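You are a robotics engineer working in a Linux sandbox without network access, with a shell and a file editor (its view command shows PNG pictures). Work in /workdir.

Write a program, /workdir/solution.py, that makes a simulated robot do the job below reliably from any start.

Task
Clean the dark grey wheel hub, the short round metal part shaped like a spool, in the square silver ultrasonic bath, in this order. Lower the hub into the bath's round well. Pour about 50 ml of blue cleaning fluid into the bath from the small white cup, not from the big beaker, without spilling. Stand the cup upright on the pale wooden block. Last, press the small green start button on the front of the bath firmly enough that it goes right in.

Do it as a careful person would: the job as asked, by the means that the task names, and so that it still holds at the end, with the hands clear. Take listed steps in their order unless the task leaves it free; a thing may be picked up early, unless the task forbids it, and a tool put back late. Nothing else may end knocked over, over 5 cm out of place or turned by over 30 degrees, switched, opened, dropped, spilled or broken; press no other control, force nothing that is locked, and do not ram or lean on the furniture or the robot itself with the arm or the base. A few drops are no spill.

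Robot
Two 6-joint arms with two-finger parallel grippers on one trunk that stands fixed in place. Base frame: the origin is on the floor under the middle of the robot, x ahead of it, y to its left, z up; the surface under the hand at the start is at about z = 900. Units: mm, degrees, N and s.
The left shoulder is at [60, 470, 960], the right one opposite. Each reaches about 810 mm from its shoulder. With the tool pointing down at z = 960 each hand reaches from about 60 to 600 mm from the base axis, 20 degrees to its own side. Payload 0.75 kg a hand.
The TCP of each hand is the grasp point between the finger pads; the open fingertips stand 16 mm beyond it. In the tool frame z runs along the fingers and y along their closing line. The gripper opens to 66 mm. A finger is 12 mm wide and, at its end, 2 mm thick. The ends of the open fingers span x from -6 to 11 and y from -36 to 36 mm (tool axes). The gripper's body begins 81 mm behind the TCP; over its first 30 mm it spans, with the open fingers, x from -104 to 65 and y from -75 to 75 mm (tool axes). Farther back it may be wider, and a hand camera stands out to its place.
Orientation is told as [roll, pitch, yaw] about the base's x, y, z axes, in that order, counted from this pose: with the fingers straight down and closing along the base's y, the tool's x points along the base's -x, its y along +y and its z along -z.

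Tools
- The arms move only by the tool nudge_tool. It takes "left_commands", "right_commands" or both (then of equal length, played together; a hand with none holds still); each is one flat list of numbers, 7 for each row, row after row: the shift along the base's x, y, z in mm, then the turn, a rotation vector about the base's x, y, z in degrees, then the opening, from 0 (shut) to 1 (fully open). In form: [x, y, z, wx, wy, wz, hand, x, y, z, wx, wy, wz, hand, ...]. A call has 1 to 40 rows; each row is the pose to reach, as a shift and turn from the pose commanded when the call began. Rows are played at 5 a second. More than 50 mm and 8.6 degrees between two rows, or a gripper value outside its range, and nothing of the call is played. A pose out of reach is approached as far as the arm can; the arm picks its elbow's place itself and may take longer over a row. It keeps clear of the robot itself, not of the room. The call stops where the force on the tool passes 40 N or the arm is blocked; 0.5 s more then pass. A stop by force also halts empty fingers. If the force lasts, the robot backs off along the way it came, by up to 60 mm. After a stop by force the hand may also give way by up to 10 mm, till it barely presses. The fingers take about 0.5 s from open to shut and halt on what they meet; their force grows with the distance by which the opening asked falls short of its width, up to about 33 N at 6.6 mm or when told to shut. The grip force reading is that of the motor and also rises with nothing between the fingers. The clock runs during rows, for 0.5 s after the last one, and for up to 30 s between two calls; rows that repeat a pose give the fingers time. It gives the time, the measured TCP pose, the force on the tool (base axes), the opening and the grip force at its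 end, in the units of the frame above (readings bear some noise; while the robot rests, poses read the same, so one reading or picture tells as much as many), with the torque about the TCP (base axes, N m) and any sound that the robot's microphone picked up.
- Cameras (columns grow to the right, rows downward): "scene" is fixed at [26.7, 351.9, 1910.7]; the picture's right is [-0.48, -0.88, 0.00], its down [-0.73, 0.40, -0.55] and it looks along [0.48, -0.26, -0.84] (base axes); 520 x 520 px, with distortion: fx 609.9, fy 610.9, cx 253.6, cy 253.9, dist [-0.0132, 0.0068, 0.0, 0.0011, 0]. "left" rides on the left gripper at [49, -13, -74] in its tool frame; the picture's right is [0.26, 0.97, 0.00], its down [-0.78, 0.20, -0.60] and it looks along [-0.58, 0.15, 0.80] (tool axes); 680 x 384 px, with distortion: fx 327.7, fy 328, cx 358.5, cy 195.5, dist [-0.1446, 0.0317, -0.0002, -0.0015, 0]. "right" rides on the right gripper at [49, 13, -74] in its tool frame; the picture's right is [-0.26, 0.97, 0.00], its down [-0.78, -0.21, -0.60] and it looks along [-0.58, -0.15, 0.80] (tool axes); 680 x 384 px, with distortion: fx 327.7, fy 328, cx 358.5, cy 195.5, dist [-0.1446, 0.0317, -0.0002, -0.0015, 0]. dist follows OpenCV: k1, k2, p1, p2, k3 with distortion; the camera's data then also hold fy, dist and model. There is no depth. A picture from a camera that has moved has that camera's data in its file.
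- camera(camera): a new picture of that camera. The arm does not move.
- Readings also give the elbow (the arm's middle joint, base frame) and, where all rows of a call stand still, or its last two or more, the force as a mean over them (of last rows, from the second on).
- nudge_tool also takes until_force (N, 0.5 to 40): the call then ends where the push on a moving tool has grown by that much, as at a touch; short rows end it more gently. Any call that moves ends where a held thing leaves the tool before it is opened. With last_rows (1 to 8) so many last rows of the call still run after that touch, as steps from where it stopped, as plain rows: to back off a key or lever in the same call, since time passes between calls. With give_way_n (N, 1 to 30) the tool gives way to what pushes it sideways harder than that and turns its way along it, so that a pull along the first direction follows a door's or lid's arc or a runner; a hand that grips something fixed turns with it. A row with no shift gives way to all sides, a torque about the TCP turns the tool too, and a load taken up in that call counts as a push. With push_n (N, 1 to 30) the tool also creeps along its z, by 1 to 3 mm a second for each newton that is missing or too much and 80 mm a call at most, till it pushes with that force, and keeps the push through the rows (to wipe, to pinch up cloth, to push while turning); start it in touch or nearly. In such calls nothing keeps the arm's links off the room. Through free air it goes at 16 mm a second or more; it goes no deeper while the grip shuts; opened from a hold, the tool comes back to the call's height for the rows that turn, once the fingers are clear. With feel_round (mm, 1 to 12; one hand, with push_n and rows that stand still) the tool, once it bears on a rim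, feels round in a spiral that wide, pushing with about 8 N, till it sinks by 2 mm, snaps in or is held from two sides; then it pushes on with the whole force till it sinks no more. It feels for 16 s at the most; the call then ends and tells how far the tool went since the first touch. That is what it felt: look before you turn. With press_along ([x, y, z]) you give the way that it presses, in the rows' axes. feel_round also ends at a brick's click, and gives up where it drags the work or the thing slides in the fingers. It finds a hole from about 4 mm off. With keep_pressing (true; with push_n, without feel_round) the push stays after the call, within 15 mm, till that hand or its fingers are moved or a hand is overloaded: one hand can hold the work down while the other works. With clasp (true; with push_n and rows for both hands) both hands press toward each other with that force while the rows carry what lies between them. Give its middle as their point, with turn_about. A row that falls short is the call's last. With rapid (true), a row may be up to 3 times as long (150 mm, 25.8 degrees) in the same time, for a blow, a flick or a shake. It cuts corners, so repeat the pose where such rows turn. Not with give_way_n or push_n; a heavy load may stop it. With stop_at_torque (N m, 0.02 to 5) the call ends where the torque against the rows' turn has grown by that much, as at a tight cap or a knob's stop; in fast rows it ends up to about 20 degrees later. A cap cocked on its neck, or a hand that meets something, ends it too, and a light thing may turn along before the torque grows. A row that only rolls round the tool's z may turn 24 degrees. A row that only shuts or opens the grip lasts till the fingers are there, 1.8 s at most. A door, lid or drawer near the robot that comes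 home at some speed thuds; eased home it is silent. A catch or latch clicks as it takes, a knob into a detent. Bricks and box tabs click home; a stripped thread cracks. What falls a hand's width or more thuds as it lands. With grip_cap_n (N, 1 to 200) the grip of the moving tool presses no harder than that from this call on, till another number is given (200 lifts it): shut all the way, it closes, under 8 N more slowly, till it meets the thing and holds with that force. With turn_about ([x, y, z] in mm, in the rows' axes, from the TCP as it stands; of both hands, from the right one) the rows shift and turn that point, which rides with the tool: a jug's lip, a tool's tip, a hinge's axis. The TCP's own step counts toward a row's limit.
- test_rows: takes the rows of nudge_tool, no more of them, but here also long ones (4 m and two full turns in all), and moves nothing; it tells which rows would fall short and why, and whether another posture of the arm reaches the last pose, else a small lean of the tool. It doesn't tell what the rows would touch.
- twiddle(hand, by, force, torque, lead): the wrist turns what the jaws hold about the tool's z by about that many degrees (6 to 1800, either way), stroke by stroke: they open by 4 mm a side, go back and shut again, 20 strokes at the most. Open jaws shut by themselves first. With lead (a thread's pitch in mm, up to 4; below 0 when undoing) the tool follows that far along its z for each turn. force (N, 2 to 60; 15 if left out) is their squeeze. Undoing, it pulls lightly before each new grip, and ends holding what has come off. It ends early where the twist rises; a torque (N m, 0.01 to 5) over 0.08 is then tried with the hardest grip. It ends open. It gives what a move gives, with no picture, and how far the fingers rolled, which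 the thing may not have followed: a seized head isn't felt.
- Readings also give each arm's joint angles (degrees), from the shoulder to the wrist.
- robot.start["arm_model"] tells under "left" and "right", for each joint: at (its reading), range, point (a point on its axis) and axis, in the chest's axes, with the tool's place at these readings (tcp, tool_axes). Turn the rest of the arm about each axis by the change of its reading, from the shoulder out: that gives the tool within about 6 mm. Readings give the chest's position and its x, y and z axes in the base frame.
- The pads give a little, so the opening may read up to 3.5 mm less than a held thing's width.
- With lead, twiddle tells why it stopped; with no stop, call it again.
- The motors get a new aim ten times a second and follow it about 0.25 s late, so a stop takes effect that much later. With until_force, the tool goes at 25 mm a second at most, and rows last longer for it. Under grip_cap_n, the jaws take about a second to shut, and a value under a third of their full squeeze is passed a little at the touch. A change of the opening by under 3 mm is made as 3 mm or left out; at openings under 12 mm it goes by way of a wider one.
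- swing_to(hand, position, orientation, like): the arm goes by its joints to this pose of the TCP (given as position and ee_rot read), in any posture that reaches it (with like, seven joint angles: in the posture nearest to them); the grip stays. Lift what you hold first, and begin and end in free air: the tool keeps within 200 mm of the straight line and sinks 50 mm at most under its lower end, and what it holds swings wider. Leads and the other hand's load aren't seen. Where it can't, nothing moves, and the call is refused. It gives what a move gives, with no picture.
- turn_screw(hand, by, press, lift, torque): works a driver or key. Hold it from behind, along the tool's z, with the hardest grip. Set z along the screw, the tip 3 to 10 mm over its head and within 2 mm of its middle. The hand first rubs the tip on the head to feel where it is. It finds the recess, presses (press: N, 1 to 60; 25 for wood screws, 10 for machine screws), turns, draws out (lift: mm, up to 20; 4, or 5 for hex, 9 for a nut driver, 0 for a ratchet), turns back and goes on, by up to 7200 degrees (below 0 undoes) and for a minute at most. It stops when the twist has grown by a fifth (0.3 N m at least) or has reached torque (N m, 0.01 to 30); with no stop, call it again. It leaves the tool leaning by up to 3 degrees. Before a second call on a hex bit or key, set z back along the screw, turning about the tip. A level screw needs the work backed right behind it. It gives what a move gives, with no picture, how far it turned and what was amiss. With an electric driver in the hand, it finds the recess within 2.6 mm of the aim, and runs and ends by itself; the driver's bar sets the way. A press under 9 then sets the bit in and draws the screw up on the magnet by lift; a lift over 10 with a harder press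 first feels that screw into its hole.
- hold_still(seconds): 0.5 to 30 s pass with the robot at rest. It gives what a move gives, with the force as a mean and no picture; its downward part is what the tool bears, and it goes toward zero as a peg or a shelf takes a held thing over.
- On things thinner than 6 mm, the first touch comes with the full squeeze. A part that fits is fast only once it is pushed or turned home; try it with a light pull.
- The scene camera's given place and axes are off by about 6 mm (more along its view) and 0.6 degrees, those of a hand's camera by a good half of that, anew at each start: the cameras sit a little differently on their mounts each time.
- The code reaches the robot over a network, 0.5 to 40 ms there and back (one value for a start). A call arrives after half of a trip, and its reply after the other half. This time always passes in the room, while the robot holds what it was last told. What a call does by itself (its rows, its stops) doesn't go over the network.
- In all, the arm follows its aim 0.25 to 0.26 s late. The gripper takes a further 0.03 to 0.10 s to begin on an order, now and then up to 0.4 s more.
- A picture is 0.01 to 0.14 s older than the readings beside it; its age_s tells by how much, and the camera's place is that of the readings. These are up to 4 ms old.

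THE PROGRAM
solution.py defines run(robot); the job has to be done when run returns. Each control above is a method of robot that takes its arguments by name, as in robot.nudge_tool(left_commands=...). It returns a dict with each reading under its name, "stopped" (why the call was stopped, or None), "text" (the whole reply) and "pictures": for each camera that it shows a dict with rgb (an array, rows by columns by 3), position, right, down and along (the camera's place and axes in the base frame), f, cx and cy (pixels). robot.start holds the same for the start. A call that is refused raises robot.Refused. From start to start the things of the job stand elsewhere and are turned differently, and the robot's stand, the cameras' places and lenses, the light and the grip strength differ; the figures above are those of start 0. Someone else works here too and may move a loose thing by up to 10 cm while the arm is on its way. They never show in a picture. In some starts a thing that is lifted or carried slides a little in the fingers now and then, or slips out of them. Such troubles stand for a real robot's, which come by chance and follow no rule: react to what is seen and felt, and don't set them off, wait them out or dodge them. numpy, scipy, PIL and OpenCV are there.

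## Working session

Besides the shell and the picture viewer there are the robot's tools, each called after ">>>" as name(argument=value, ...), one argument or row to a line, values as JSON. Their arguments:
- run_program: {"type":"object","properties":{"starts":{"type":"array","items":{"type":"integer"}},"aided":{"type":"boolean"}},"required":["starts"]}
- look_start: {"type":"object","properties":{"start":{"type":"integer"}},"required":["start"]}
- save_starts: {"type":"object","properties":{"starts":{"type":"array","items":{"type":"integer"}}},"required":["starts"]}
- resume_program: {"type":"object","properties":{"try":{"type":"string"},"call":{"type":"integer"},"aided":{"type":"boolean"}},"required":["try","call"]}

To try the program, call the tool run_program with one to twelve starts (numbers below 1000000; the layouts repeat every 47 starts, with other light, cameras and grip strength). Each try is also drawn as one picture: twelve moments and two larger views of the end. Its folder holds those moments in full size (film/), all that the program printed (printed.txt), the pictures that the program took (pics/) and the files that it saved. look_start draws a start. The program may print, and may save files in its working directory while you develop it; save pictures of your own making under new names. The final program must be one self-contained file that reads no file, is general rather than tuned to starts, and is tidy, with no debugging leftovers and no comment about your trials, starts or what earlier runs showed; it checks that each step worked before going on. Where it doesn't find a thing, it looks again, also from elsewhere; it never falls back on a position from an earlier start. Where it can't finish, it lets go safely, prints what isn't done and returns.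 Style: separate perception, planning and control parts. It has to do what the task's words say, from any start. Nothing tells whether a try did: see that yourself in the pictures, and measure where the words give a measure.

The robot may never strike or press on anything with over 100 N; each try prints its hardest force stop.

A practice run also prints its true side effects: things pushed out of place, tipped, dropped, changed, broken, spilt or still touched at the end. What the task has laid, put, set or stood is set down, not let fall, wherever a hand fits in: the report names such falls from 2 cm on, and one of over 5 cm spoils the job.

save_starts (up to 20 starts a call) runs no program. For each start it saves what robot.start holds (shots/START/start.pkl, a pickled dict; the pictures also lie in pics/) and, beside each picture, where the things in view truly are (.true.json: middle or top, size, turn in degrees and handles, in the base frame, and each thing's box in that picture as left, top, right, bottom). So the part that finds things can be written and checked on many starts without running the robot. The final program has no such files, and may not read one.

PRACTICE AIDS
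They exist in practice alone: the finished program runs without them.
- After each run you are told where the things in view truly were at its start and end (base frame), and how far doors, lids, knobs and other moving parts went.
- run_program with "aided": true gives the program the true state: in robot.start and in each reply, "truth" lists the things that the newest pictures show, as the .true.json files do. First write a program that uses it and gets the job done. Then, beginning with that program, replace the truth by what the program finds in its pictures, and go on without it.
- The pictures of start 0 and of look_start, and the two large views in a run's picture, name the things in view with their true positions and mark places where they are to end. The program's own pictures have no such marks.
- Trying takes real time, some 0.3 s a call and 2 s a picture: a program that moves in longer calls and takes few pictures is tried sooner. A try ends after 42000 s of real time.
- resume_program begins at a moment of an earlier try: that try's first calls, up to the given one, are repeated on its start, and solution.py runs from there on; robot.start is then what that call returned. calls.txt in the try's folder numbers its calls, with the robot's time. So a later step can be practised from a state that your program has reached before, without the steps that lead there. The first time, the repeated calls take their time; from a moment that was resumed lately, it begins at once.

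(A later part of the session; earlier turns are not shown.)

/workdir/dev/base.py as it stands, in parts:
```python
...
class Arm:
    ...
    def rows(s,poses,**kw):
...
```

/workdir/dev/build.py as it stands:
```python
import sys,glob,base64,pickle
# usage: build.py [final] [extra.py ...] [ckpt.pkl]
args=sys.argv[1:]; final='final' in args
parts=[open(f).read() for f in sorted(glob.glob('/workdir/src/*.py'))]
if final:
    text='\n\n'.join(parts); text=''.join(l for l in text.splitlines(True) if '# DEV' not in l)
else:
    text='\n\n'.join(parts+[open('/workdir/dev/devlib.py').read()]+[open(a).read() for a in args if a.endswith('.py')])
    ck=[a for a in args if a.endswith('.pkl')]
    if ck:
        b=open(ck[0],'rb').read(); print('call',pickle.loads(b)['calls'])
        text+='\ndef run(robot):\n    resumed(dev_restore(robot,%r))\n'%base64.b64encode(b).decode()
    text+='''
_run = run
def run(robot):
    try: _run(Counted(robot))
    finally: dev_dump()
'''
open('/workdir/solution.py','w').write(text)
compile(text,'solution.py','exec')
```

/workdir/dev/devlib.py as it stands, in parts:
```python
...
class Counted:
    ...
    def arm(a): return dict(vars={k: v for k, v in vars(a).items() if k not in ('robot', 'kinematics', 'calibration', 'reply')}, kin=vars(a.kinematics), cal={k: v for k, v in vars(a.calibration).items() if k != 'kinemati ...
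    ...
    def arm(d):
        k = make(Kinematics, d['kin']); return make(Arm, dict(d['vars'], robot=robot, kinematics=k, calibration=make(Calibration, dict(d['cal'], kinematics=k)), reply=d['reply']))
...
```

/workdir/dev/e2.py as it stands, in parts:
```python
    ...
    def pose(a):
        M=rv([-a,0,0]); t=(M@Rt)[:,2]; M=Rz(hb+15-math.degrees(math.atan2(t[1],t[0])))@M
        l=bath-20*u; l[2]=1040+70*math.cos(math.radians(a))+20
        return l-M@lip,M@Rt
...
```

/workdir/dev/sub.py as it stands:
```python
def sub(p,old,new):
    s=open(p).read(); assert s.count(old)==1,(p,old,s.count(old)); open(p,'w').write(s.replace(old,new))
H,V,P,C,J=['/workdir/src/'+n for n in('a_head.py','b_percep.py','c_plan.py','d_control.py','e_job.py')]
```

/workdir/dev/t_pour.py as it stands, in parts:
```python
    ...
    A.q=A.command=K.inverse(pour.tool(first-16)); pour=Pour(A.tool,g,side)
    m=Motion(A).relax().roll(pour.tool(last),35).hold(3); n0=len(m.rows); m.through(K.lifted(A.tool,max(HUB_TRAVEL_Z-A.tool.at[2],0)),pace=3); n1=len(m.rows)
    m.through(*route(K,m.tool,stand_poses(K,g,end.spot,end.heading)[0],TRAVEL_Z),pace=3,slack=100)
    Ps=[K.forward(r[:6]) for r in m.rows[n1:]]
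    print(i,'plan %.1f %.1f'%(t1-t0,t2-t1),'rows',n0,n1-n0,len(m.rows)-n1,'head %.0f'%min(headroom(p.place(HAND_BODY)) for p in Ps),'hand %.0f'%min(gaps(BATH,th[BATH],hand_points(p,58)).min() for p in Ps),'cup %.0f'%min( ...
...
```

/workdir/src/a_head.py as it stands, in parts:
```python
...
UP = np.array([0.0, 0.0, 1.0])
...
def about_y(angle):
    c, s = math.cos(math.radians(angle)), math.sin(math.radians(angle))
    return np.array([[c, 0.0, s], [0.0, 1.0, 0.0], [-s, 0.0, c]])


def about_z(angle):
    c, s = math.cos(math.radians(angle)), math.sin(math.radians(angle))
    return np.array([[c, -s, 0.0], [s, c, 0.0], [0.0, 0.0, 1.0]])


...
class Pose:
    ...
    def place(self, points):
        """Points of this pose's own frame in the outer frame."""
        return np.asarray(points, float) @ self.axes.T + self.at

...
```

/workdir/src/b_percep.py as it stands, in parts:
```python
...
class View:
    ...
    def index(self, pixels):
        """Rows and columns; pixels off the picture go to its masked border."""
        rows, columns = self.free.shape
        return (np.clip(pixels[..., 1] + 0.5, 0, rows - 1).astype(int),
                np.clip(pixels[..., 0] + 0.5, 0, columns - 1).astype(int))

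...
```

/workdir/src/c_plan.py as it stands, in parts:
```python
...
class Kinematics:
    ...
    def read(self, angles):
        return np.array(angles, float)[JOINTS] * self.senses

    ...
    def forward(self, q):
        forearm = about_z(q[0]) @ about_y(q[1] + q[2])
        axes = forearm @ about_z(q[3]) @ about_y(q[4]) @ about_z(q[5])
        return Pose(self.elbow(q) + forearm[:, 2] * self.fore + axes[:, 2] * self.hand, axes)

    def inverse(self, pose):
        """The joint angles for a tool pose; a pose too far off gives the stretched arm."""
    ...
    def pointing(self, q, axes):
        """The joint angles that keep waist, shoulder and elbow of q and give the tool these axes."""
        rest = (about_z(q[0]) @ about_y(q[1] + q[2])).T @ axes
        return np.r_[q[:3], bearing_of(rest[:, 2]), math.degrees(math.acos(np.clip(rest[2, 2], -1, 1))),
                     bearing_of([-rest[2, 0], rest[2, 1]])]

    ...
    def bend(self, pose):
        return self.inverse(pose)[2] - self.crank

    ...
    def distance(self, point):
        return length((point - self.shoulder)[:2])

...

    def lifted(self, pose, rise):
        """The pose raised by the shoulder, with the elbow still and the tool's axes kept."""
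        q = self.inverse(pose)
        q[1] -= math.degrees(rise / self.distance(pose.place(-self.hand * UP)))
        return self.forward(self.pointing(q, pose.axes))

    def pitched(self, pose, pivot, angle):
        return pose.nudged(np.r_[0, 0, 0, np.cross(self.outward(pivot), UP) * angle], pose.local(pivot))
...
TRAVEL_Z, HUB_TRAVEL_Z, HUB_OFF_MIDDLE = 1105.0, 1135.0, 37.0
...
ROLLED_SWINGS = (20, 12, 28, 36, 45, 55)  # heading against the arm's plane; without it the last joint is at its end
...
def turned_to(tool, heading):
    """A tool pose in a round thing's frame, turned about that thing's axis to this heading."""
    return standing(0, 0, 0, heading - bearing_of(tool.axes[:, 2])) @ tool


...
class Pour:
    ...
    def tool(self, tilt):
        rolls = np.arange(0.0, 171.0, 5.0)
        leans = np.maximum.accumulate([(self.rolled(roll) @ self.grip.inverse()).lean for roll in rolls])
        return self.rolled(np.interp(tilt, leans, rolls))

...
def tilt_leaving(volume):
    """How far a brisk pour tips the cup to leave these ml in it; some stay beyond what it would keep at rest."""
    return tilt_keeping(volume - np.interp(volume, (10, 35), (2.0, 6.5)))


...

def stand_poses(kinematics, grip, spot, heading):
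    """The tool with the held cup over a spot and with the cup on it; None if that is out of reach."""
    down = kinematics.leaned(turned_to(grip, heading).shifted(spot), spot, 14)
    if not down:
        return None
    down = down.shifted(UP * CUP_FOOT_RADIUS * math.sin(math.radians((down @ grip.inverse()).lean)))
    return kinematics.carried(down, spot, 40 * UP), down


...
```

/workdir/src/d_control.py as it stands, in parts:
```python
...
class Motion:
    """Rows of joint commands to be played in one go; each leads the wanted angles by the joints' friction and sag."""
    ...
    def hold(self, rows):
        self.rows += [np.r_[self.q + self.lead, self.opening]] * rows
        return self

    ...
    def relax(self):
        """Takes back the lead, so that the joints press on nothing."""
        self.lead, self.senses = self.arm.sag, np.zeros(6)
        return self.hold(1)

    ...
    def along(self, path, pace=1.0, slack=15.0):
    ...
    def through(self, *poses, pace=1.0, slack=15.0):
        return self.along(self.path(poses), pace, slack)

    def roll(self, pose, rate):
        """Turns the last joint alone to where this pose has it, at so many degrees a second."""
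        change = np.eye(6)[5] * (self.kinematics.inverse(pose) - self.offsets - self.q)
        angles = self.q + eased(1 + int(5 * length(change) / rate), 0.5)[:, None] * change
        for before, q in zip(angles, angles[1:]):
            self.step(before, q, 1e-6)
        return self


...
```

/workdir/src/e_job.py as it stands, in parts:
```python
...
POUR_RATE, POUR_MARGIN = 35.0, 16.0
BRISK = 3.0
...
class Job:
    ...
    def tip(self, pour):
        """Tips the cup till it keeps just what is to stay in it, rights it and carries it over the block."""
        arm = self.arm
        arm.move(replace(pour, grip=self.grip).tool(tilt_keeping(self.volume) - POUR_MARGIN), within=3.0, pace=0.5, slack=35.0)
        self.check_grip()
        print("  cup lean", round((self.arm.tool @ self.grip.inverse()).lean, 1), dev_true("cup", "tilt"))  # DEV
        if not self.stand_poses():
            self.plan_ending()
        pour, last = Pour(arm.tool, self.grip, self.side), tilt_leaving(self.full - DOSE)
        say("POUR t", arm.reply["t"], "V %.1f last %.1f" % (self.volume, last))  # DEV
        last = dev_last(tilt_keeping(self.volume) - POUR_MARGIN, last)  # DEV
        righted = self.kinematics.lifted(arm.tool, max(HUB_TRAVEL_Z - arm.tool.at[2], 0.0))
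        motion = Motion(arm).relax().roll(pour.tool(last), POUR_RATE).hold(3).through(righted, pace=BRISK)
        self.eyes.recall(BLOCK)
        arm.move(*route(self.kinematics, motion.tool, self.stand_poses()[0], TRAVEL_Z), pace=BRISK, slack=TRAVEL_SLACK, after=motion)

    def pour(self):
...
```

```bash
cd /workdir && cat > /tmp/e.py <<'EOF'
exec(open('/workdir/dev/sub.py').read())
sub(P,'''    def lifted(self, pose, rise):
        """The pose raised by the shoulder, with the elbow still and the tool's axes kept."""
        q = self.inverse(pose)
        q[1] -= math.degrees(rise / self.distance(pose.place(-self.hand * UP)))
        return self.forward(self.pointing(q, pose.axes))

''','')
sub(P,'''def stand_poses(kinematics, grip, spot, heading):''','''def after_pour(kinematics, pour):
    """Joint angles with the cup righted and lifted by the shoulder; the hand pitches down to keep off the cabinets."""
    q = kinematics.inverse(pour.level)
    axes = about_z(q[0]) @ about_y(18.0) @ turned_to(pour.grip, ROLLED_SWINGS[0] * pour.side).axes
    q = kinematics.pointing(q, axes)
    while kinematics.forward(q).at[2] < HUB_TRAVEL_Z and q[1] > -30:
        q = kinematics.pointing(q - np.eye(6)[1], axes)
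    return q


def stand_poses(kinematics, grip, spot, heading):''')
sub(P,"(10, 35), (2.0, 6.5)","(10, 35), (3.0, 6.5)")
sub(J,'''        righted = self.kinematics.lifted(arm.tool, max(HUB_TRAVEL_Z - arm.tool.at[2], 0.0))
        motion = Motion(arm).relax().roll(pour.tool(last), POUR_RATE).hold(3).through(righted, pace=BRISK)
''','''        motion = Motion(arm).relax().roll(pour.tool(last), POUR_RATE).hold(3).roll(pour.tool(last - POUR_MARGIN), 50.0)
        motion.along(np.linspace(motion.q, after_pour(self.kinematics, pour) - motion.offsets, 12), BRISK)
''')
s=open('/workdir/dev/t_pour.py').read()
s=s.replace("n0=len(m.rows); m.through(K.lifted(A.tool,max(HUB_TRAVEL_Z-A.tool.at[2],0)),pace=3)","n0=len(m.rows); m.roll(pour.tool(last-16),50); m.along(np.linspace(m.q,after_pour(K,pour),12),3)").replace("m.rows[n1:]]","m.rows[n0+3:]]")
open('/workdir/dev/t_pour.py','w').write(s)
EOF
python3 /tmp/e.py && python3 dev/t_pour.py 0v 1 6 13 17 26 27 30 34 2v 22
```

```text
0 plan 1.0 0.3 rows 12 10 25 head 44 hand 28 cup 37 lean 49
     [ -20.    47.7   26.9   23.    54.8 -116.8] [ 742.  290. 1082.] 66
     [ -20.    47.7   26.9   23.    54.8 -128.5] [ 742.  290. 1082.] 59
     [ -20.    47.7   26.9   23.    54.8 -135. ] [ 742.  290. 1082.] 54
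     [ -20.    46.    26.8   19.9   58.  -137.4] [ 730.  287. 1093.] 49
     [ -20.    44.2   26.8   14.7   63.3 -141.9] [ 711.  281. 1097.] 41
     [ -20.    41.4   26.8    6.6   71.6 -148.7] [ 678.  268. 1105.] 28
     [ -20.    38.4   26.8   -1.7   80.3 -155.9] [ 639.  253. 1119.] 17
     [ -20.    36.2   26.8   -8.2   87.  -161.4] [ 606.  241. 1132.] 14
     [ -20.    34.8   26.8  -12.2   91.1 -164.7] [ 585.  234. 1141.] 16
     [ -20.    34.    26.8  -14.3   93.2 -166.5] [ 573.  231. 1147.] 17
     [ -20.    32.1   26.8  -14.3   95.1 -167. ] [ 561.  235. 1163.] 17
     [ -21.8   28.7   26.8  -14.7   97.7 -167.3] [ 533.  226. 1192.] 17
     [ -22.8   27.    26.8  -15.    98.9 -167.5] [ 519.  222. 1206.] 16
     [ -22.8   27.    26.8  -15.    98.9 -167.5] [ 519.  222. 1206.] 16
     [ -22.8   27.    26.8  -15.    98.9 -167.5] [ 519.  222. 1206.] 16
     [ -23.4   27.9   29.8  -15.    95.9 -166.3] [ 528.  211. 1185.] 17
     [ -24.8   27.9   35.   -15.2   90.2 -164.5] [ 535.  193. 1162.] 16
     [ -26.2   27.9   40.2  -15.5   84.5 -162.7] [ 539.  175. 1138.] 15
     [ -26.8   27.9   42.5  -15.7   82.  -161.9] [ 541.  167. 1128.] 15
     [ -26.8   27.9   42.5  -15.7   82.  -161.9] [ 541.  167. 1128.] 15
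     [ -26.8   27.9   42.5  -15.7   82.  -161.9] [ 541.  167. 1128.] 15
     [ -27.9   25.6   41.9  -15.8   83.2 -162.3] [ 526.  162. 1152.] 13
     [ -29.9   23.    41.9  -16.1   84.8 -162.4] [ 502.  152. 1174.] 12
     [ -30.9   21.7   41.9  -16.3   85.7 -162.4] [ 489.  148. 1185.] 12
     [ -30.9   21.7   41.9  -16.3   85.7 -162.4] [ 489.  148. 1185.] 12
     [ -30.9   21.7   41.9  -16.3   85.7 -162.4] [ 489.  148. 1185.] 12
     [ -31.6   22.6   44.5  -16.5   83.1 -161.2] [ 493.  138. 1165.] 12
     [ -32.6   22.6   47.5  -16.8   79.7 -160. ] [ 493.  125. 1151.] 12
     [ -34.3   22.6   52.2  -17.4   74.5 -158.1] [ 490.  107. 1129.] 11
     [ -39.5   19.5   59.5  -18.9   67.3 -154.6] [ 454.   68. 1124.] 7
     [ -47.    16.3   67.3  -21.2   59.6 -150.1] [ 395.   19. 1116.] 3
     [ -54.    13.9   73.5  -23.7   53.  -145.7] [ 335.  -18. 1109.] 0
     [ -54.5   15.6   82.7  -27.3   44.2 -140.1] [ 333.  -22. 1046.] 1
     [ -54.5   16.8   87.6  -30.6   38.9 -135.7] [ 332.  -21. 1012.] 1
     [ -54.5   17.9   90.3  -33.2   35.6 -132.4] [332. -21. 990.] 1
1 plan 1.0 0.3 rows 14 9 17 head 119 hand 37 cup 34 lean 54
6 plan 1.0 0.1 rows 12 11 49 head 99 hand 30 cup 45 lean 50
13 plan 1.1 0.3 rows 12 10 33 head 95 hand 30 cup 43 lean 50
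17 plan 1.0 0.2 rows 12 11 18 head 58 hand 33 cup 42 lean 51
26 plan 1.0 0.4 rows 12 11 24 head 47 hand 29 cup 42 lean 51
27 plan 1.0 0.3 rows 12 10 26 head 67 hand 28 cup 37 lean 49
30 plan 1.0 0.4 rows 12 11 22 head 46 hand 34 cup 46 lean 51
34 plan 1.0 0.4 rows 12 11 27 head 54 hand 30 cup 45 lean 51
2 plan 1.0 0.3 rows 12 10 18 head 76 hand 30 cup 43 lean 50
     [-24.8  38.5  44.1 -12.   43.5 104.1] [ 676.  154. 1082.] 66
     [-24.8  38.5  44.1 -12.   43.5 115.7] [ 676.  154. 1082.] 59
     [-24.8  38.5  44.1 -12.   43.5 122.3] [ 676.  154. 1082.] 54
     [-24.8  36.8  44.   -9.9  46.7 125.3] [ 668.  161. 1094.] 50
     [-24.8  35.   44.   -6.6  52.3 130.8] [ 656.  174. 1099.] 42
     [-24.8  32.1  44.   -1.3  60.9 139.4] [ 637.  199. 1108.] 29
     [-24.8  28.9  44.    4.8  70.9 149.3] [ 613.  232. 1122.] 17
     [-24.8  26.2  44.    9.7  79.1 157.4] [ 591.  261. 1136.] 13
     [-24.8  24.6  44.   12.7  83.9 162.3] [ 576.  279. 1145.] 15
     [-24.8  23.8  44.   14.3  86.5 164.9] [ 568.  289. 1150.] 17
     [-26.3  23.2  44.   14.4  86.7 164.3] [ 562.  277. 1155.] 17
     [-30.1  22.8  44.   14.9  85.5 163.6] [ 550.  245. 1161.] 15
     [-33.9  22.3  44.   15.3  84.7 162.9] [ 536.  214. 1167.] 14
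     [-35.6  22.2  44.   15.5  84.4 162.6] [ 529.  200. 1170.] 13
     [-35.6  22.2  44.   15.5  84.4 162.6] [ 529.  200. 1170.] 13
     [-35.6  22.2  44.   15.5  84.4 162.6] [ 529.  200. 1170.] 13
     [-36.8  23.1  45.4  15.7  83.3 162.1] [ 527.  187. 1154.] 14
     [-38.4  23.1  46.5  15.9  81.7 161.5] [ 522.  172. 1149.] 14
     [-40.8  23.1  48.   16.3  79.5 160.6] [ 514.  151. 1143.] 13
     [-44.   23.1  50.1  16.8  76.5 159.3] [ 500.  123. 1135.] 12
     [-47.9  23.1  52.7  17.4  72.9 157.6] [ 481.   89. 1125.] 10
     [-54.2  22.1  55.4  18.5  68.4 155.3] [ 442.   41. 1125.] 7
     [-62.4  22.   57.9  19.9  63.5 152.5] [ 383.  -16. 1119.] 4
     [-69.7  23.5  59.9  21.2  59.2 149.9] [ 324.  -64. 1099.] 3
     [-74.7  23.6  62.8  22.6  54.9 147.3] [ 279.  -91. 1087.] 1
     [-74.4  24.2  70.3  25.2  47.4 143.2] [ 282.  -92. 1042.] 1
     [-74.4  25.4  74.3  27.5  42.7 140. ] [ 282.  -94. 1012.] 1
     [-74.4  26.6  76.7  29.4  39.5 137.4] [283. -95. 989.] 1
22 plan 1.0 0.3 rows 13 9 10 head 121 hand 43 cup 38 lean 48
```

```bash
cd /workdir && cat > /tmp/e.py <<'EOF'
exec(open('/workdir/dev/sub.py').read())
s=open(P).read(); a=s.index('def after_pour'); b=s.index('def stand_poses')
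s=s[:a]+'''def after_pour(kinematics, pour, bend):
    """Joint angles with the cup righted and lifted by the shoulder, and with the elbow then bent at least so far.

    At the top the hand pitches down, to keep off the cabinets.
    """
    q = kinematics.inverse(pour.level)
    upright = turned_to(pour.grip, ROLLED_SWINGS[0] * pour.side).axes
    bent = kinematics.pointing([q[0], q[1], max(q[2], bend + kinematics.crank)], about_z(q[0]) @ upright)
    while kinematics.forward(bent).at[2] < HUB_TRAVEL_Z and bent[1] > -30:
        bent = kinematics.pointing(bent - np.eye(6)[1], about_z(q[0]) @ upright)
    return kinematics.pointing([q[0], bent[1], q[2]], about_z(q[0]) @ about_y(0.6 * (bent[2] - q[2])) @ upright), bent


'''+s[b:]
open(P,'w').write(s)
sub(J,'''        motion.along(np.linspace(motion.q, after_pour(self.kinematics, pour) - motion.offsets, 12), BRISK)
''','''        lifted, bent = after_pour(self.kinematics, pour, arm.wary_bend + 3)
        motion.straight(lifted, BRISK).hold(2).straight(bent, BRISK)
''')
sub(C,'''    def roll(self, pose, rate):''','''    def straight(self, q, pace):
        """Turns all joints evenly to these angles."""
        return self.along(np.linspace(self.q, q - self.offsets, 12), pace)

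    def roll(self, pose, rate):''')
s=open('/workdir/dev/t_pour.py').read()
s=s.replace("m.along(np.linspace(m.q,after_pour(K,pour),12),3)","l,b=after_pour(K,pour,A.wary_bend+3); m.straight(l,3).hold(2).straight(b,3)")
open('/workdir/dev/t_pour.py','w').write(s)
EOF
python3 /tmp/e.py && python3 dev/t_pour.py 0v 1 6v 13 17 26 27 30 34 2 22v
```

```text
0 plan 1.0 0.3 rows 12 23 9 head 27 hand 32 cup 50 lean 51
     [ -20.    47.7   26.9   23.    54.8 -116.8] [ 742.  290. 1082.] 66
     [ -20.    47.7   26.9   23.    54.8 -128.5] [ 742.  290. 1082.] 59
     [ -20.    47.7   26.9   23.    54.8 -135. ] [ 742.  290. 1082.] 54
     [ -20.    45.7   26.8   20.8   57.6 -136.8] [ 731.  290. 1098.] 51
     [ -20.    43.9   26.8   18.2   61.1 -139.2] [ 718.  289. 1109.] 46
     [ -20.    41.3   26.8   14.5   66.1 -142.6] [ 698.  286. 1124.] 40
     [ -20.    38.    26.8    9.7   72.5 -147. ] [ 670.  282. 1143.] 32
     [ -20.    34.4   26.8    4.4   79.6 -151.9] [ 636.  277. 1164.] 23
     [ -20.    30.7   26.8   -0.8   86.6 -156.8] [ 599.  271. 1186.] 17
     [ -20.    27.5   26.8   -5.4   92.9 -161. ] [ 564.  267. 1206.] 14
     [ -20.    25.    26.8   -9.1   97.8 -164.5] [ 534.  264. 1222.] 14
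     [ -20.    23.1   26.8  -11.8  101.4 -166.9] [ 512.  263. 1233.] 15
     [ -20.    21.9   26.8  -13.5  103.8 -168.5] [ 497.  263. 1241.] 16
     [ -20.    21.    26.8  -14.8  105.4 -169.7] [ 486.  263. 1246.] 17
     [ -20.    21.    26.8  -14.8  105.4 -169.7] [ 486.  263. 1246.] 17
     [ -20.    21.    26.8  -14.8  105.4 -169.7] [ 486.  263. 1246.] 17
     [ -20.    22.    29.3  -14.9  102.  -168.4] [ 501.  256. 1230.] 17
     [ -20.    22.    32.8  -15.1   96.6 -167. ] [ 516.  249. 1219.] 15
     [ -20.    22.    38.3  -15.4   88.2 -164.7] [ 539.  239. 1201.] 12
     [ -20.    22.    44.6  -15.8   78.4 -162.1] [ 563.  230. 1178.] 8
     [ -20.    22.    50.1  -16.1   69.9 -159.8] [ 581.  225. 1158.] 4
     [ -20.    22.    53.6  -16.3   64.5 -158.3] [ 592.  223. 1145.] 2
     [ -20.    22.    56.7  -16.5   59.6 -157. ] [ 601.  221. 1132.] 0
     [ -22.2   20.5   58.   -16.9   59.1 -156.3] [ 586.  201. 1140.] 0
     [ -25.7   19.7   59.9  -17.6   58.3 -155.3] [ 565.  170. 1136.] 0
     [ -31.    18.4   62.7  -18.7   57.1 -153.5] [ 529.  125. 1131.] 0
     [ -38.1   16.9   66.3  -20.2   55.6 -151.2] [ 476.   72. 1125.] 0
     [ -46.    15.4   70.1  -21.9   54.1 -148.4] [ 409.   22. 1117.] 0
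     [ -53.2   14.    73.4  -23.5   52.8 -145.8] [ 343.  -15. 1110.] 0
     [ -54.5   15.5   82.   -26.9   45.  -140.6] [ 333.  -22. 1051.] 1
     [ -54.5   16.7   87.4  -30.4   39.1 -135.9] [ 332.  -22. 1013.] 1
     [ -54.5   17.9   90.3  -33.2   35.6 -132.4] [332. -21. 990.] 1
1 plan 1.0 0.3 rows 14 11 17 head 116 hand 37 cup 34 lean 54
6 plan 1.0 0.1 rows 12 26 33 head 88 hand 34 cup 52 lean 51
     [-35.6  50.9  22.3 -12.9  48.  108.7] [ 632.   20. 1090.] 66
     [-35.6  50.9  22.3 -12.9  48.  119.9] [ 632.   20. 1090.] 59
     [-35.6  50.9  22.3 -12.9  48.  126.1] [ 632.   20. 1090.] 54
     [-35.6  49.   22.2 -11.5  50.9 128. ] [ 625.   27. 1106.] 51
     [-35.6  47.3  22.2  -9.9  54.5 130.6] [ 618.   36. 1115.] 47
     [-35.6  44.9  22.2  -7.6  59.8 134.3] [ 607.   50. 1128.] 41
     [-35.6  41.7  22.2  -4.5  67.  139.4] [ 592.   72. 1146.] 33
     [-35.6  38.   22.2  -0.9  75.2 145.2] [ 572.   99. 1167.] 25
     [-35.6  34.1  22.2   2.9  83.7 151.3] [ 550.  131. 1188.] 18
     [-35.6  30.5  22.2   6.4  91.8 157. ] [ 526.  163. 1209.] 13
     [-35.6  27.4  22.2   9.3  98.6 161.8] [ 504.  191. 1225.] 13
     [-35.6  25.   22.2  11.7 104.  165.6] [ 485.  214. 1239.] 15
     [-35.6  23.2  22.2  13.4 107.9 168.4] [ 470.  230. 1248.] 17
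     [-35.6  22.   22.2  14.5 110.5 170.3] [ 460.  242. 1254.] 18
     [-35.6  21.2  22.2  15.4 112.5 171.6] [ 452.  250. 1259.] 20
     [-35.6  21.2  22.2  15.4 112.5 171.6] [ 452.  250. 1259.] 20
     [-35.6  21.2  22.2  15.4 112.5 171.6] [ 452.  250. 1259.] 20
     [-35.6  22.1  24.5  15.5 109.4 170.5] [ 465.  242. 1244.] 20
     [-35.6  22.1  27.2  15.5 105.3 169.4] [ 477.  235. 1236.] 18
     [-35.6  22.1  31.3  15.7  98.8 167.6] [ 495.  224. 1224.] 16
     [-35.6  22.1  36.8  15.9  90.4 165.3] [ 517.  210. 1206.] 12
     [-35.6  22.1  42.8  16.1  81.1 162.8] [ 537.  195. 1185.] 9
     [-35.6  22.1  48.2  16.2  72.7 160.5] [ 553.  183. 1164.] 6
     [-35.6  22.1  52.4  16.4  66.2 158.8] [ 563.  173. 1149.] 3
     [-35.6  22.1  55.   16.5  62.1 157.7] [ 568.  168. 1138.] 1
     [-35.6  22.1  56.7  16.5  59.5 157. ] [ 571.  164. 1132.] 0
     [-37.8  20.9  57.9  16.6  57.9 156.8] [ 558.  145. 1139.] 1
     [-40.8  20.6  59.5  16.8  55.6 156.5] [ 541.  117. 1135.] 2
     [-45.5  20.3  61.8  17.1  52.1 156.1] [ 513.   75. 1130.] 4
     [-51.7  20.   64.6  17.6  47.5 155.6] [ 470.   23. 1123.] 6
     [-58.7  19.8  67.5  18.2  42.4 154.9] [ 413.  -30. 1115.] 8
     [-63.4  25.5  64.8  18.8  38.2 154.3] [ 382.  -83. 1086.] 9
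     [-62.8  36.8  53.3  17.8  38.8 155.3] [ 406. -120. 1045.] 8
     [-62.8  37.1  48.   16.1  43.5 157.6] [ 406. -120. 1070.] 8
     [-62.7  36.2  44.6  15.1  46.8 159. ] [ 405. -116. 1098.] 9
     [-62.7  36.2  42.4  14.6  49.  159.8] [ 404. -114. 1110.] 9
     [-62.7  36.2  42.4  14.6  49.  159.8] [ 404. -114. 1110.] 9
     [-62.7  36.2  42.4  14.6  49.  159.8] [ 404. -114. 1110.] 9
     [-62.7  39.2  43.   15.5  46.5 158.6] [ 410. -124. 1076.] 8
     [-62.7  43.4  43.   16.7  42.4 157. ] [ 418. -138. 1036.] 8
     [-62.6  45.5  43.   17.3  40.4 156.2] [ 421. -144. 1016.] 8
     [-62.6  45.5  43.   17.3  40.4 156.2] [ 421. -144. 1016.] 8
     [-62.6  45.5  43.   17.3  40.4 156.2] [ 421. -144. 1016.] 8
     [-62.6  44.6  38.6  15.6  44.4 158.2] [ 419. -142. 1050.] 9
     [-62.6  44.6  34.9  14.7  48.  159.6] [ 418. -139. 1070.] 9
     [-62.6  44.6  34.9  14.7  48.  159.6] [ 418. -139. 1070.] 9
     [-62.6  44.6  34.9  14.7  48.  159.6] [ 418. -139. 1070.] 9
     [-62.6  48.1  35.5  15.8  45.1 158.2] [ 424. -148. 1029.] 8
     [-62.6  50.7  35.5  16.5  42.5 157.2] [ 428. -155. 1004.] 8
     [-62.6  50.7  35.5  16.5  42.5 157.2] [ 428. -155. 1004.] 8
     [-62.6  50.7  35.5  16.5  42.5 157.2] [ 428. -155. 1004.] 8
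     [-62.6  49.8  31.9  15.2  45.8 158.8] [ 426. -154. 1034.] 9
     [-62.5  49.8  26.1  13.8  51.5 160.9] [ 423. -148. 1064.] 9
     [-62.5  49.8  23.1  13.3  54.3 161.8] [ 422. -145. 1079.] 9
     [-62.5  49.8  23.1  13.3  54.3 161.8] [ 422. -145. 1079.] 9
     [-62.5  49.8  23.1  13.3  54.3 161.8] [ 422. -145. 1079.] 9
     [-62.5  52.5  23.8  14.1  52.1 160.8] [ 427. -152. 1046.] 8
     [-62.5  56.2  23.8  14.8  48.6 159.6] [ 432. -163. 1010.] 8
     [-62.5  58.   23.8  15.2  46.8 159. ] [ 435. -167.  992.] 8
13 plan 1.0 0.3 rows 12 15 28 head 80 hand 34 cup 47 lean 50
17 plan 1.0 0.2 rows 12 21 9 head 46 hand 37 cup 59 lean 51
26 plan 1.0 0.4 rows 12 23 9 head 32 hand 34 cup 56 lean 51
27 plan 1.0 0.3 rows 12 23 11 head 53 hand 32 cup 50 lean 51
30 plan 1.0 0.3 rows 12 25 6 head 31 hand 38 cup 54 lean 51
34 plan 1.0 0.4 rows 12 25 11 head 33 hand 34 cup 48 lean 52
2 plan 1.0 0.3 rows 12 15 12 head 64 hand 34 cup 47 lean 50
22 plan 1.1 0.4 rows 13 11 7 head 119 hand 45 cup 48 lean 47
     [ -37.4   30.9   52.2   18.6   55.5 -104.7] [ 595.  127. 1082.] 67
     [ -37.4   30.9   52.2   18.6   55.5 -118.3] [ 595.  127. 1082.] 59
     [ -37.4   30.9   52.2   18.6   55.5 -125.9] [ 595.  127. 1082.] 54
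     [ -37.4   29.    52.1   13.8   57.1 -130.3] [ 582.  122. 1097.] 47
     [ -37.4   26.6   52.1    5.    59.8 -139. ] [ 557.  109. 1111.] 33
     [ -37.4   23.9   52.1   -5.3   63.  -149.2] [ 525.   94. 1133.] 16
     [ -37.4   22.    52.1  -12.5   65.1 -156.3] [ 501.   84. 1151.] 5
     [ -37.4   21.2   52.1  -15.6   66.1 -159.4] [ 490.   79. 1160.] 2
     [ -37.4   21.2   52.1  -15.6   66.1 -159.4] [ 490.   79. 1160.] 2
     [ -37.4   21.2   52.1  -15.6   66.1 -159.4] [ 490.   79. 1160.] 2
     [ -37.4   21.2   56.7  -16.5   59.5 -157. ] [ 500.   72. 1141.] 0
     [ -39.8   20.6   58.2  -17.1   58.8 -156. ] [ 480.   55. 1138.] 0
     [ -43.9   19.5   60.9  -18.2   57.7 -154.2] [ 445.   27. 1133.] 0
     [ -50.3   18.    64.8  -20.1   55.9 -151.3] [ 385.  -11. 1124.] 0
     [ -57.9   16.5   69.2  -22.4   54.1 -147.6] [ 311.  -45. 1114.] 0
     [ -61.3   15.9   77.5  -25.7   47.3 -142.4] [ 276.  -57. 1074.] 0
     [ -61.3   18.5   84.5  -29.7   40.  -137. ] [ 277.  -58. 1015.] 1
     [ -61.3   19.7   87.7  -32.4   36.3 -133.4] [277. -58. 990.] 1
```

```bash
cd /workdir && cat > /tmp/e.py <<'EOF'
exec(open('/workdir/dev/sub.py').read())
sub(J,'''        lifted, bent = after_pour(self.kinematics, pour, arm.wary_bend + 3)
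''','''        over = self.stand_poses()[0]
        lifted, bent = after_pour(self.kinematics, pour, min(arm.wary_bend + 3, self.kinematics.bend(over)))
''')
sub(J,"motion.tool, self.stand_poses()[0], TRAVEL_Z)","motion.tool, over, TRAVEL_Z)")
sub(P,"about_y(0.6 * (bent","about_y(0.7 * (bent")
s=open('/workdir/dev/t_pour.py').read()
s=s.replace("A.wary_bend+3)","min(A.wary_bend+3,K.bend(stand_poses(K,g,end.spot,end.heading)[0])))")
open('/workdir/dev/t_pour.py','w').write(s)
EOF
python3 /tmp/e.py && nproc && (seq 0 39 | xargs -P4 -n5 python3 dev/t_pour.py | sort -n)
```

```text
2
0 plan 2.2 0.7 rows 12 24 9 head 28 hand 32 cup 50 lean 51
1 plan 2.2 0.7 rows 14 11 17 head 116 hand 37 cup 34 lean 54
2 plan 2.3 0.7 rows 12 15 12 head 65 hand 34 cup 47 lean 50
3 plan 2.2 0.8 rows 12 24 9 head 33 hand 38 cup 50 lean 51
4 plan 2.3 0.7 rows 13 11 32 head 77 hand 43 cup 49 lean 47
5 plan 2.2 0.7 rows 14 11 11 head 76 hand 37 cup 33 lean 54
6 plan 2.2 0.3 rows 12 11 47 head 79 hand 34 cup 52 lean 48
7 plan 2.2 0.7 rows 13 14 9 head 75 hand 46 cup 41 lean 49
8 plan 2.2 0.8 rows 14 11 12 head 68 hand 37 cup 34 lean 54
9 plan 2.3 0.7 rows 13 16 8 head 71 hand 45 cup 45 lean 50
10 plan 2.1 0.8 rows 13 10 10 head 93 hand 42 cup 49 lean 45
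11 plan 2.2 0.7 rows 12 22 8 head 45 hand 32 cup 50 lean 51
12 plan 2.0 0.8 rows 12 20 10 head 39 hand 40 cup 46 lean 50
13 plan 2.4 0.7 rows 12 11 34 head 72 hand 33 cup 47 lean 47
14 plan 2.2 0.9 rows 13 10 8 head 129 hand 42 cup 43 lean 45
15 plan 2.2 0.7 rows 12 21 7 head 22 hand 38 cup 50 lean 51
16 plan 2.1 0.7 rows 12 17 10 head 36 hand 36 cup 41 lean 51
17 plan 2.2 0.6 rows 12 22 9 head 47 hand 37 cup 58 lean 51
18 plan 2.2 0.7 rows 13 10 12 head 82 hand 42 cup 49 lean 45
19 plan 2.2 0.6 rows 12 26 8 head 84 hand 32 cup 45 lean 51
20 plan 2.2 0.8 rows 14 11 30 head 57 hand 37 cup 34 lean 54
21 plan 2.1 0.7 rows 12 17 10 head 76 hand 33 cup 46 lean 50
22 plan 2.3 0.7 rows 13 11 7 head 119 hand 45 cup 48 lean 47
23 plan 2.4 0.7 rows 13 19 8 head 89 hand 47 cup 44 lean 50
24 plan 2.2 0.6 rows 12 18 12 head 62 hand 34 cup 47 lean 50
25 plan 2.2 0.7 rows 13 10 8 head 97 hand 43 cup 50 lean 45
26 plan 2.2 0.8 rows 12 25 9 head 37 hand 33 cup 55 lean 52
27 plan 2.4 0.7 rows 12 24 11 head 55 hand 32 cup 49 lean 51
28 plan 1.7 0.5 rows 12 17 8 head 71 hand 33 cup 37 lean 50
29 plan 1.5 0.7 rows 13 10 11 head 62 hand 44 cup 51 lean 45
30 plan 2.2 0.8 rows 12 25 6 head 33 hand 38 cup 54 lean 51
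31 plan 2.3 0.8 rows 13 10 10 head 116 hand 42 cup 44 lean 45
32 plan 2.3 0.6 rows 12 17 8 head 69 hand 34 cup 46 lean 50
33 plan 1.9 0.6 rows 13 10 7 head 124 hand 42 cup 49 lean 45
34 plan 1.6 0.5 rows 12 25 11 head 36 hand 34 cup 48 lean 51
35 plan 2.2 0.8 rows 12 13 33 head 44 hand 33 cup 47 lean 48
36 plan 2.3 0.8 rows 12 18 24 head 56 hand 32 cup 51 lean 50
37 plan 1.5 0.4 rows 12 18 11 head 53 hand 40 cup 46 lean 50
38 plan 1.8 0.5 rows 13 13 11 head 59 hand 45 cup 47 lean 49
39 plan 1.0 0.3 rows 12 11 21 head 47 hand 40 cup 47 lean 47
```

```bash
cd /workdir && cp -r src old/src9 && python3 dev/build.py && python3 -m pyflakes solution.py 2>/dev/null | head
```

```text
(no output)
```

>>> run_program(
  starts=[1,3,4,5,8,9,10,11,12,13,24,27],
  aided=true,
)

```text
start 1: the program ran to its end; ended at 129 s after 91 calls; force stops 2, the hardest at 40 N; side effects: none; picture: runs/025_start1/film.png
truly, at the start (base frame, mm): wheel hub with a proud bearing middle [276.0, 215.0, 922.0], turned 82.0 degrees; ultrasonic bath middle [581.0, 247.0, 970.0], turned -91.0 degrees; degreaser cup middle [373.0, 142.0, 935.0], turned -171.0 degrees; pine offcut middle [477.0, -117.0, 917.0], turned 79.0 degrees; ultrasonic bath start button middle [474.0, 183.0, 935.0], slid to -0.0 (shut 0.0, open 4.0); beaker of cleaning fluid middle [418.0, 380.0, 965.0], turned 90.0 degrees; tarnished brass strip middle [279.0, -465.0, 906.0], turned 90.0 degrees; red charger lead middle [401.0, 565.0, 908.0]; red charger clip middle [438.0, 610.0, 946.0], turned 90.0 degrees; oily rag middle [320.0, 294.0, 902.0], its own corners [[375.0, 267.0, 901.0], [373.0, 267.0, 903.0], [265.0, 269.0, 903.0], [266.0, 269.0, 901.0]], 72% lying open; hub bearing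 middle [276.0, 215.0, 950.0], slid to 0.0 (shut 0.0, open 9.0); rusty steel bar middle [338.0, -250.0, 906.0], turned -90.0 degrees; greasy sprocket middle [310.0, -700.0, 901.0], turned 90.0 degrees; car charger dial middle [597.0, 608.0, 975.0], turned to 0.0 degrees (shut 0.0, open 140.0); black charger lead middle [401.0, 735.0, 908.0]; bench polisher switch middle [565.0, -250.0, 934.0], turned to -14.0 degrees (shut -14.0, open 14.0)
truly, at the end (base frame, mm): wheel hub with a proud bearing middle [567.0, 216.0, 996.0], turned 87.0 degrees; ultrasonic bath middle [581.0, 247.0, 970.0], turned -91.0 degrees; degreaser cup middle [479.0, -84.0, 969.0], turned 165.0 degrees; pine offcut middle [477.0, -117.0, 917.0], turned 79.0 degrees; ultrasonic bath start button middle [474.0, 183.0, 935.0], slid to -0.0 (shut 0.0, open 4.0); oily rag middle [320.0, 294.0, 902.0], its own corners [[375.0, 267.0, 901.0], [373.0, 267.0, 903.0], [265.0, 269.0, 903.0], [266.0, 269.0, 901.0]], 72% lying open; hub bearing middle [567.0, 216.0, 1024.0], slid to 0.0 (shut 0.0, open 9.0); beaker of cleaning fluid middle [418.0, 380.0, 965.0], turned 90.0 degrees; tarnished brass strip middle [279.0, -465.0, 906.0], turned 90.0 degrees; rusty steel bar middle [338.0, -250.0, 906.0], turned -90.0 degrees; bench polisher switch middle [565.0, -250.0, 934.0], turned to -14.0 degrees (shut -14.0, open 14.0); wire wheel and mop middle [638.0, -250.0, 1030.0], turned to 0.0 degrees (shut 0.0, open 360.0); ultrasonic bath cord middle [776.0, 198.0, 940.0]; red charger lead middle [401.0, 565.0, 908.0]; greasy sprocket middle [310.0, -700.0, 901.0], turned 90.0 degrees; ultrasonic bath plug middle [837.0, 150.0, 1080.0], turned -90.0 degrees
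truly, parts that move: ultrasonic bath start button slides from 0 (shut) to 4 (open) mm: -0 at the start, -0 to 4 on the way, -0 at the end; hub bearing slides from 0 (shut) to 9 (open) mm: 0 at the start, 0 to 0 on the way, 0 at the end; car charger dial turns from 0 (shut) to 140 (open) degrees: 0 at the start, 0 to 0 on the way, 0 at the end; bench polisher switch turns from -14 (shut) to 14 (open) degrees: -14 at the start, -14 to -14 on the way, -14 at the end; wire wheel and mop turns from 0 (shut) to 360 (open) degrees: 0 at the start, 0 to 0 on the way, 0 at the end; bell strips drawer slides from 0 (shut) to 115 (open) mm: 0 at the start, 0 to 0 on the way, 0 at the end; earth strips drawer slides from 0 (shut) to 115 (open) mm: 0 at the start, 0 to 0 on the way, 0 at the end; earth relays drawer slides from 0 (shut) to 115 (open) mm: 0 at the start, 0 to 0 on the way, 0 at the end
POUR t 92.6 V 85.6 last 66.4
LEFT 37.5 poured 48.1 t 105.1
PRESS 7.0 [ 1.  -5.7 -1.6] ['click'] [-18.8, 13.4, 0.8] t 127.0
DONE t 128.5

start 3: the program ran to its end; ended at 141 s after 89 calls; force stops 0; side effects: none; picture: runs/025_start3/film.png
truly, at the start (base frame, mm): wheel hub with a proud bearing middle [308.0, 50.0, 922.0], turned 142.0 degrees; ultrasonic bath middle [697.0, 195.0, 970.0], turned -95.0 degrees; degreaser cup middle [413.0, 79.0, 935.0], turned 157.0 degrees; pine offcut middle [369.0, -111.0, 917.0], turned -96.0 degrees; ultrasonic bath start button middle [585.0, 139.0, 935.0], slid to -0.0 (shut 0.0, open 4.0); tarnished brass strip middle [329.0, -515.0, 906.0], turned 90.0 degrees; red charger clip middle [488.0, 560.0, 946.0], turned 90.0 degrees; red charger lead middle [451.0, 515.0, 908.0]; beaker of cleaning fluid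 middle [468.0, 330.0, 965.0], turned 90.0 degrees; rusty steel bar middle [388.0, -300.0, 906.0], turned -90.0 degrees; black charger clip middle [488.0, 640.0, 946.0], turned 90.0 degrees; oily rag middle [370.0, 244.0, 902.0], its own corners [[425.0, 217.0, 901.0], [423.0, 217.0, 903.0], [315.0, 219.0, 903.0], [316.0, 219.0, 901.0]], 72% lying open; black charger lead middle [451.0, 685.0, 908.0]; greasy sprocket middle [360.0, -750.0, 901.0], turned 90.0 degrees; car charger dial middle [647.0, 558.0, 975.0], turned to 0.0 degrees (shut 0.0, open 140.0); bench polisher switch middle [615.0, -300.0, 934.0], turned to -14.0 degrees (shut -14.0, open 14.0)
truly, at the end (base frame, mm): wheel hub with a proud bearing middle [684.0, 214.0, 996.0], turned 180.0 degrees; ultrasonic bath middle [698.0, 195.0, 970.0], turned -94.0 degrees; degreaser cup middle [365.0, -115.0, 969.0], turned 134.0 degrees; pine offcut middle [369.0, -111.0, 917.0], turned -96.0 degrees; ultrasonic bath start button middle [587.0, 138.0, 935.0], slid to -0.0 (shut 0.0, open 4.0); hub bearing middle [684.0, 214.0, 1024.0], slid to 0.0 (shut 0.0, open 9.0); beaker of cleaning fluid middle [468.0, 330.0, 965.0], turned 90.0 degrees; oily rag middle [370.0, 244.0, 902.0], its own corners [[425.0, 217.0, 901.0], [423.0, 217.0, 903.0], [315.0, 219.0, 903.0], [316.0, 219.0, 901.0]], 72% lying open; rusty steel bar middle [388.0, -300.0, 906.0], turned -90.0 degrees; tarnished brass strip middle [329.0, -515.0, 906.0], turned 90.0 degrees; ultrasonic bath cord middle [867.0, 140.0, 938.0]; ultrasonic bath plug middle [887.0, 100.0, 1080.0], turned -90.0 degrees; red charger lead middle [451.0, 515.0, 908.0]; bench polisher switch middle [615.0, -300.0, 934.0], turned to -14.0 degrees (shut -14.0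, open 14.0); wire wheel and mop middle [688.0, -300.0, 1030.0], turned to 0.0 degrees (shut 0.0, open 360.0); red charger clip middle [488.0, 560.0, 946.0], turned 90.0 degrees
truly, parts that move: ultrasonic bath start button slides from 0 (shut) to 4 (open) mm: -0 at the start, -0 to 4 on the way, -0 at the end; car charger dial turns from 0 (shut) to 140 (open) degrees: 0 at the start, 0 to 0 on the way, 0 at the end; bench polisher switch turns from -14 (shut) to 14 (open) degrees: -14 at the start, -14 to -14 on the way, -14 at the end; wire wheel and mop turns from 0 (shut) to 360 (open) degrees: 0 at the start, 0 to 0 on the way, 0 at the end; hub bearing slides from 0 (shut) to 9 (open) mm: 0 at the start, 0 to 0 on the way, 0 at the end; bell strips drawer slides from 0 (shut) to 115 (open) mm: 0 at the start, 0 to 0 on the way, 0 at the end; earth strips drawer slides from 0 (shut) to 115 (open) mm: 0 at the start, 0 to 0 on the way, 0 at the end; speaker strips drawer slides from 0 (shut) to 115 (open) mm: 0 at the start, 0 to 0 on the way, 0 at the end
POUR t 120.9 V 71.5 last 72.1
LEFT 19.1 poured 52.4 t 128.9
PRESS 7.0 [ 2.  -6.7 -4.2] ['click'] [-20.7, 10.9, 2.6] t 139.2
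DONE t 140.8

start 4: the program ran to its end; ended at 117 s after 85 calls; force stops 0; side effects: none; picture: runs/025_start4/film.png
truly, at the start (base frame, mm): wheel hub with a proud bearing middle [272.0, 101.0, 922.0], turned 65.0 degrees; ultrasonic bath middle [616.0, 150.0, 970.0], turned -90.0 degrees; degreaser cup middle [461.0, -15.0, 935.0], turned -42.0 degrees; pine offcut middle [476.0, -155.0, 917.0], turned 36.0 degrees; ultrasonic bath start button middle [510.0, 85.0, 935.0], slid to -0.0 (shut 0.0, open 4.0); tarnished brass strip middle [279.0, -515.0, 906.0], turned 90.0 degrees; red charger clip middle [438.0, 560.0, 946.0], turned 90.0 degrees; beaker of cleaning fluid middle [418.0, 330.0, 965.0], turned 90.0 degrees; red charger lead middle [401.0, 515.0, 908.0]; black charger clip middle [438.0, 640.0, 946.0], turned 90.0 degrees; rusty steel bar middle [338.0, -300.0, 906.0], turned -90.0 degrees; oily rag middle [320.0, 244.0, 902.0], its own corners [[375.0, 217.0, 901.0], [373.0, 217.0, 903.0], [265.0, 219.0, 903.0], [266.0, 219.0, 901.0]], 72% lying open; black charger lead middle [401.0, 685.0, 908.0]; car charger dial middle [597.0, 558.0, 975.0], turned to 0.0 degrees (shut 0.0, open 140.0); greasy sprocket middle [310.0, -750.0, 901.0], turned 90.0 degrees; bench polisher switch middle [565.0, -300.0, 934.0], turned to -14.0 degrees (shut -14.0, open 14.0)
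truly, at the end (base frame, mm): wheel hub with a proud bearing middle [596.0, 110.0, 996.0], turned 88.0 degrees; ultrasonic bath middle [616.0, 150.0, 970.0], turned -90.0 degrees; degreaser cup middle [472.0, -146.0, 969.0], turned -67.0 degrees; pine offcut middle [476.0, -155.0, 917.0], turned 36.0 degrees; ultrasonic bath start button middle [510.0, 85.0, 935.0], slid to -0.0 (shut 0.0, open 4.0); hub bearing middle [596.0, 110.0, 1024.0], slid to 0.0 (shut 0.0, open 9.0); oily rag middle [320.0, 244.0, 902.0], its own corners [[375.0, 217.0, 901.0], [373.0, 217.0, 903.0], [265.0, 219.0, 903.0], [266.0, 219.0, 901.0]], 72% lying open; beaker of cleaning fluid middle [418.0, 330.0, 965.0], turned 90.0 degrees; rusty steel bar middle [338.0, -300.0, 906.0], turned -90.0 degrees; tarnished brass strip middle [279.0, -515.0, 906.0], turned 90.0 degrees; bench polisher switch middle [565.0, -300.0, 934.0], turned to -14.0 degrees (shut -14.0, open 14.0); wire wheel and mop middle [638.0, -300.0, 1030.0], turned to 0.0 degrees (shut 0.0, open 360.0); ultrasonic bath cord middle [798.0, 124.0, 938.0]; ultrasonic bath plug middle [837.0, 100.0, 1080.0], turned -90.0 degrees; red charger lead middle [401.0, 515.0, 908.0]
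truly, parts that move: ultrasonic bath start button slides from 0 (shut) to 4 (open) mm: -0 at the start, -0 to 4 on the way, -0 at the end; car charger dial turns from 0 (shut) to 140 (open) degrees: 0 at the start, 0 to 0 on the way, 0 at the end; bench polisher switch turns from -14 (shut) to 14 (open) degrees: -14 at the start, -14 to -14 on the way, -14 at the end; wire wheel and mop turns from 0 (shut) to 360 (open) degrees: 0 at the start, 0 to 0 on the way, 0 at the end; hub bearing slides from 0 (shut) to 9 (open) mm: 0 at the start, 0 to 0 on the way, 0 at the end; earth strips drawer slides from 0 (shut) to 115 (open) mm: 0 at the start, 0 to 0 on the way, 0 at the end; speaker relays drawer slides from 0 (shut) to 115 (open) mm: 0 at the start, 0 to 0 on the way, 0 at the end; speaker strips drawer slides from 0 (shut) to 115 (open) mm: 0 at the start, 0 to 0 on the way, 0 at the end
POUR t 92.2 V 78.4 last 69.2
LEFT 25.9 poured 52.5 t 101.9
PRESS 7.0 [ 1.1 -4.  -1.3] ['click'] [-14.8, 11.4, 0.7] t 115.1
DONE t 116.6

start 5: the program ran to its end; ended at 107 s after 79 calls; force stops 0; side effects: none; picture: runs/025_start5/film.png
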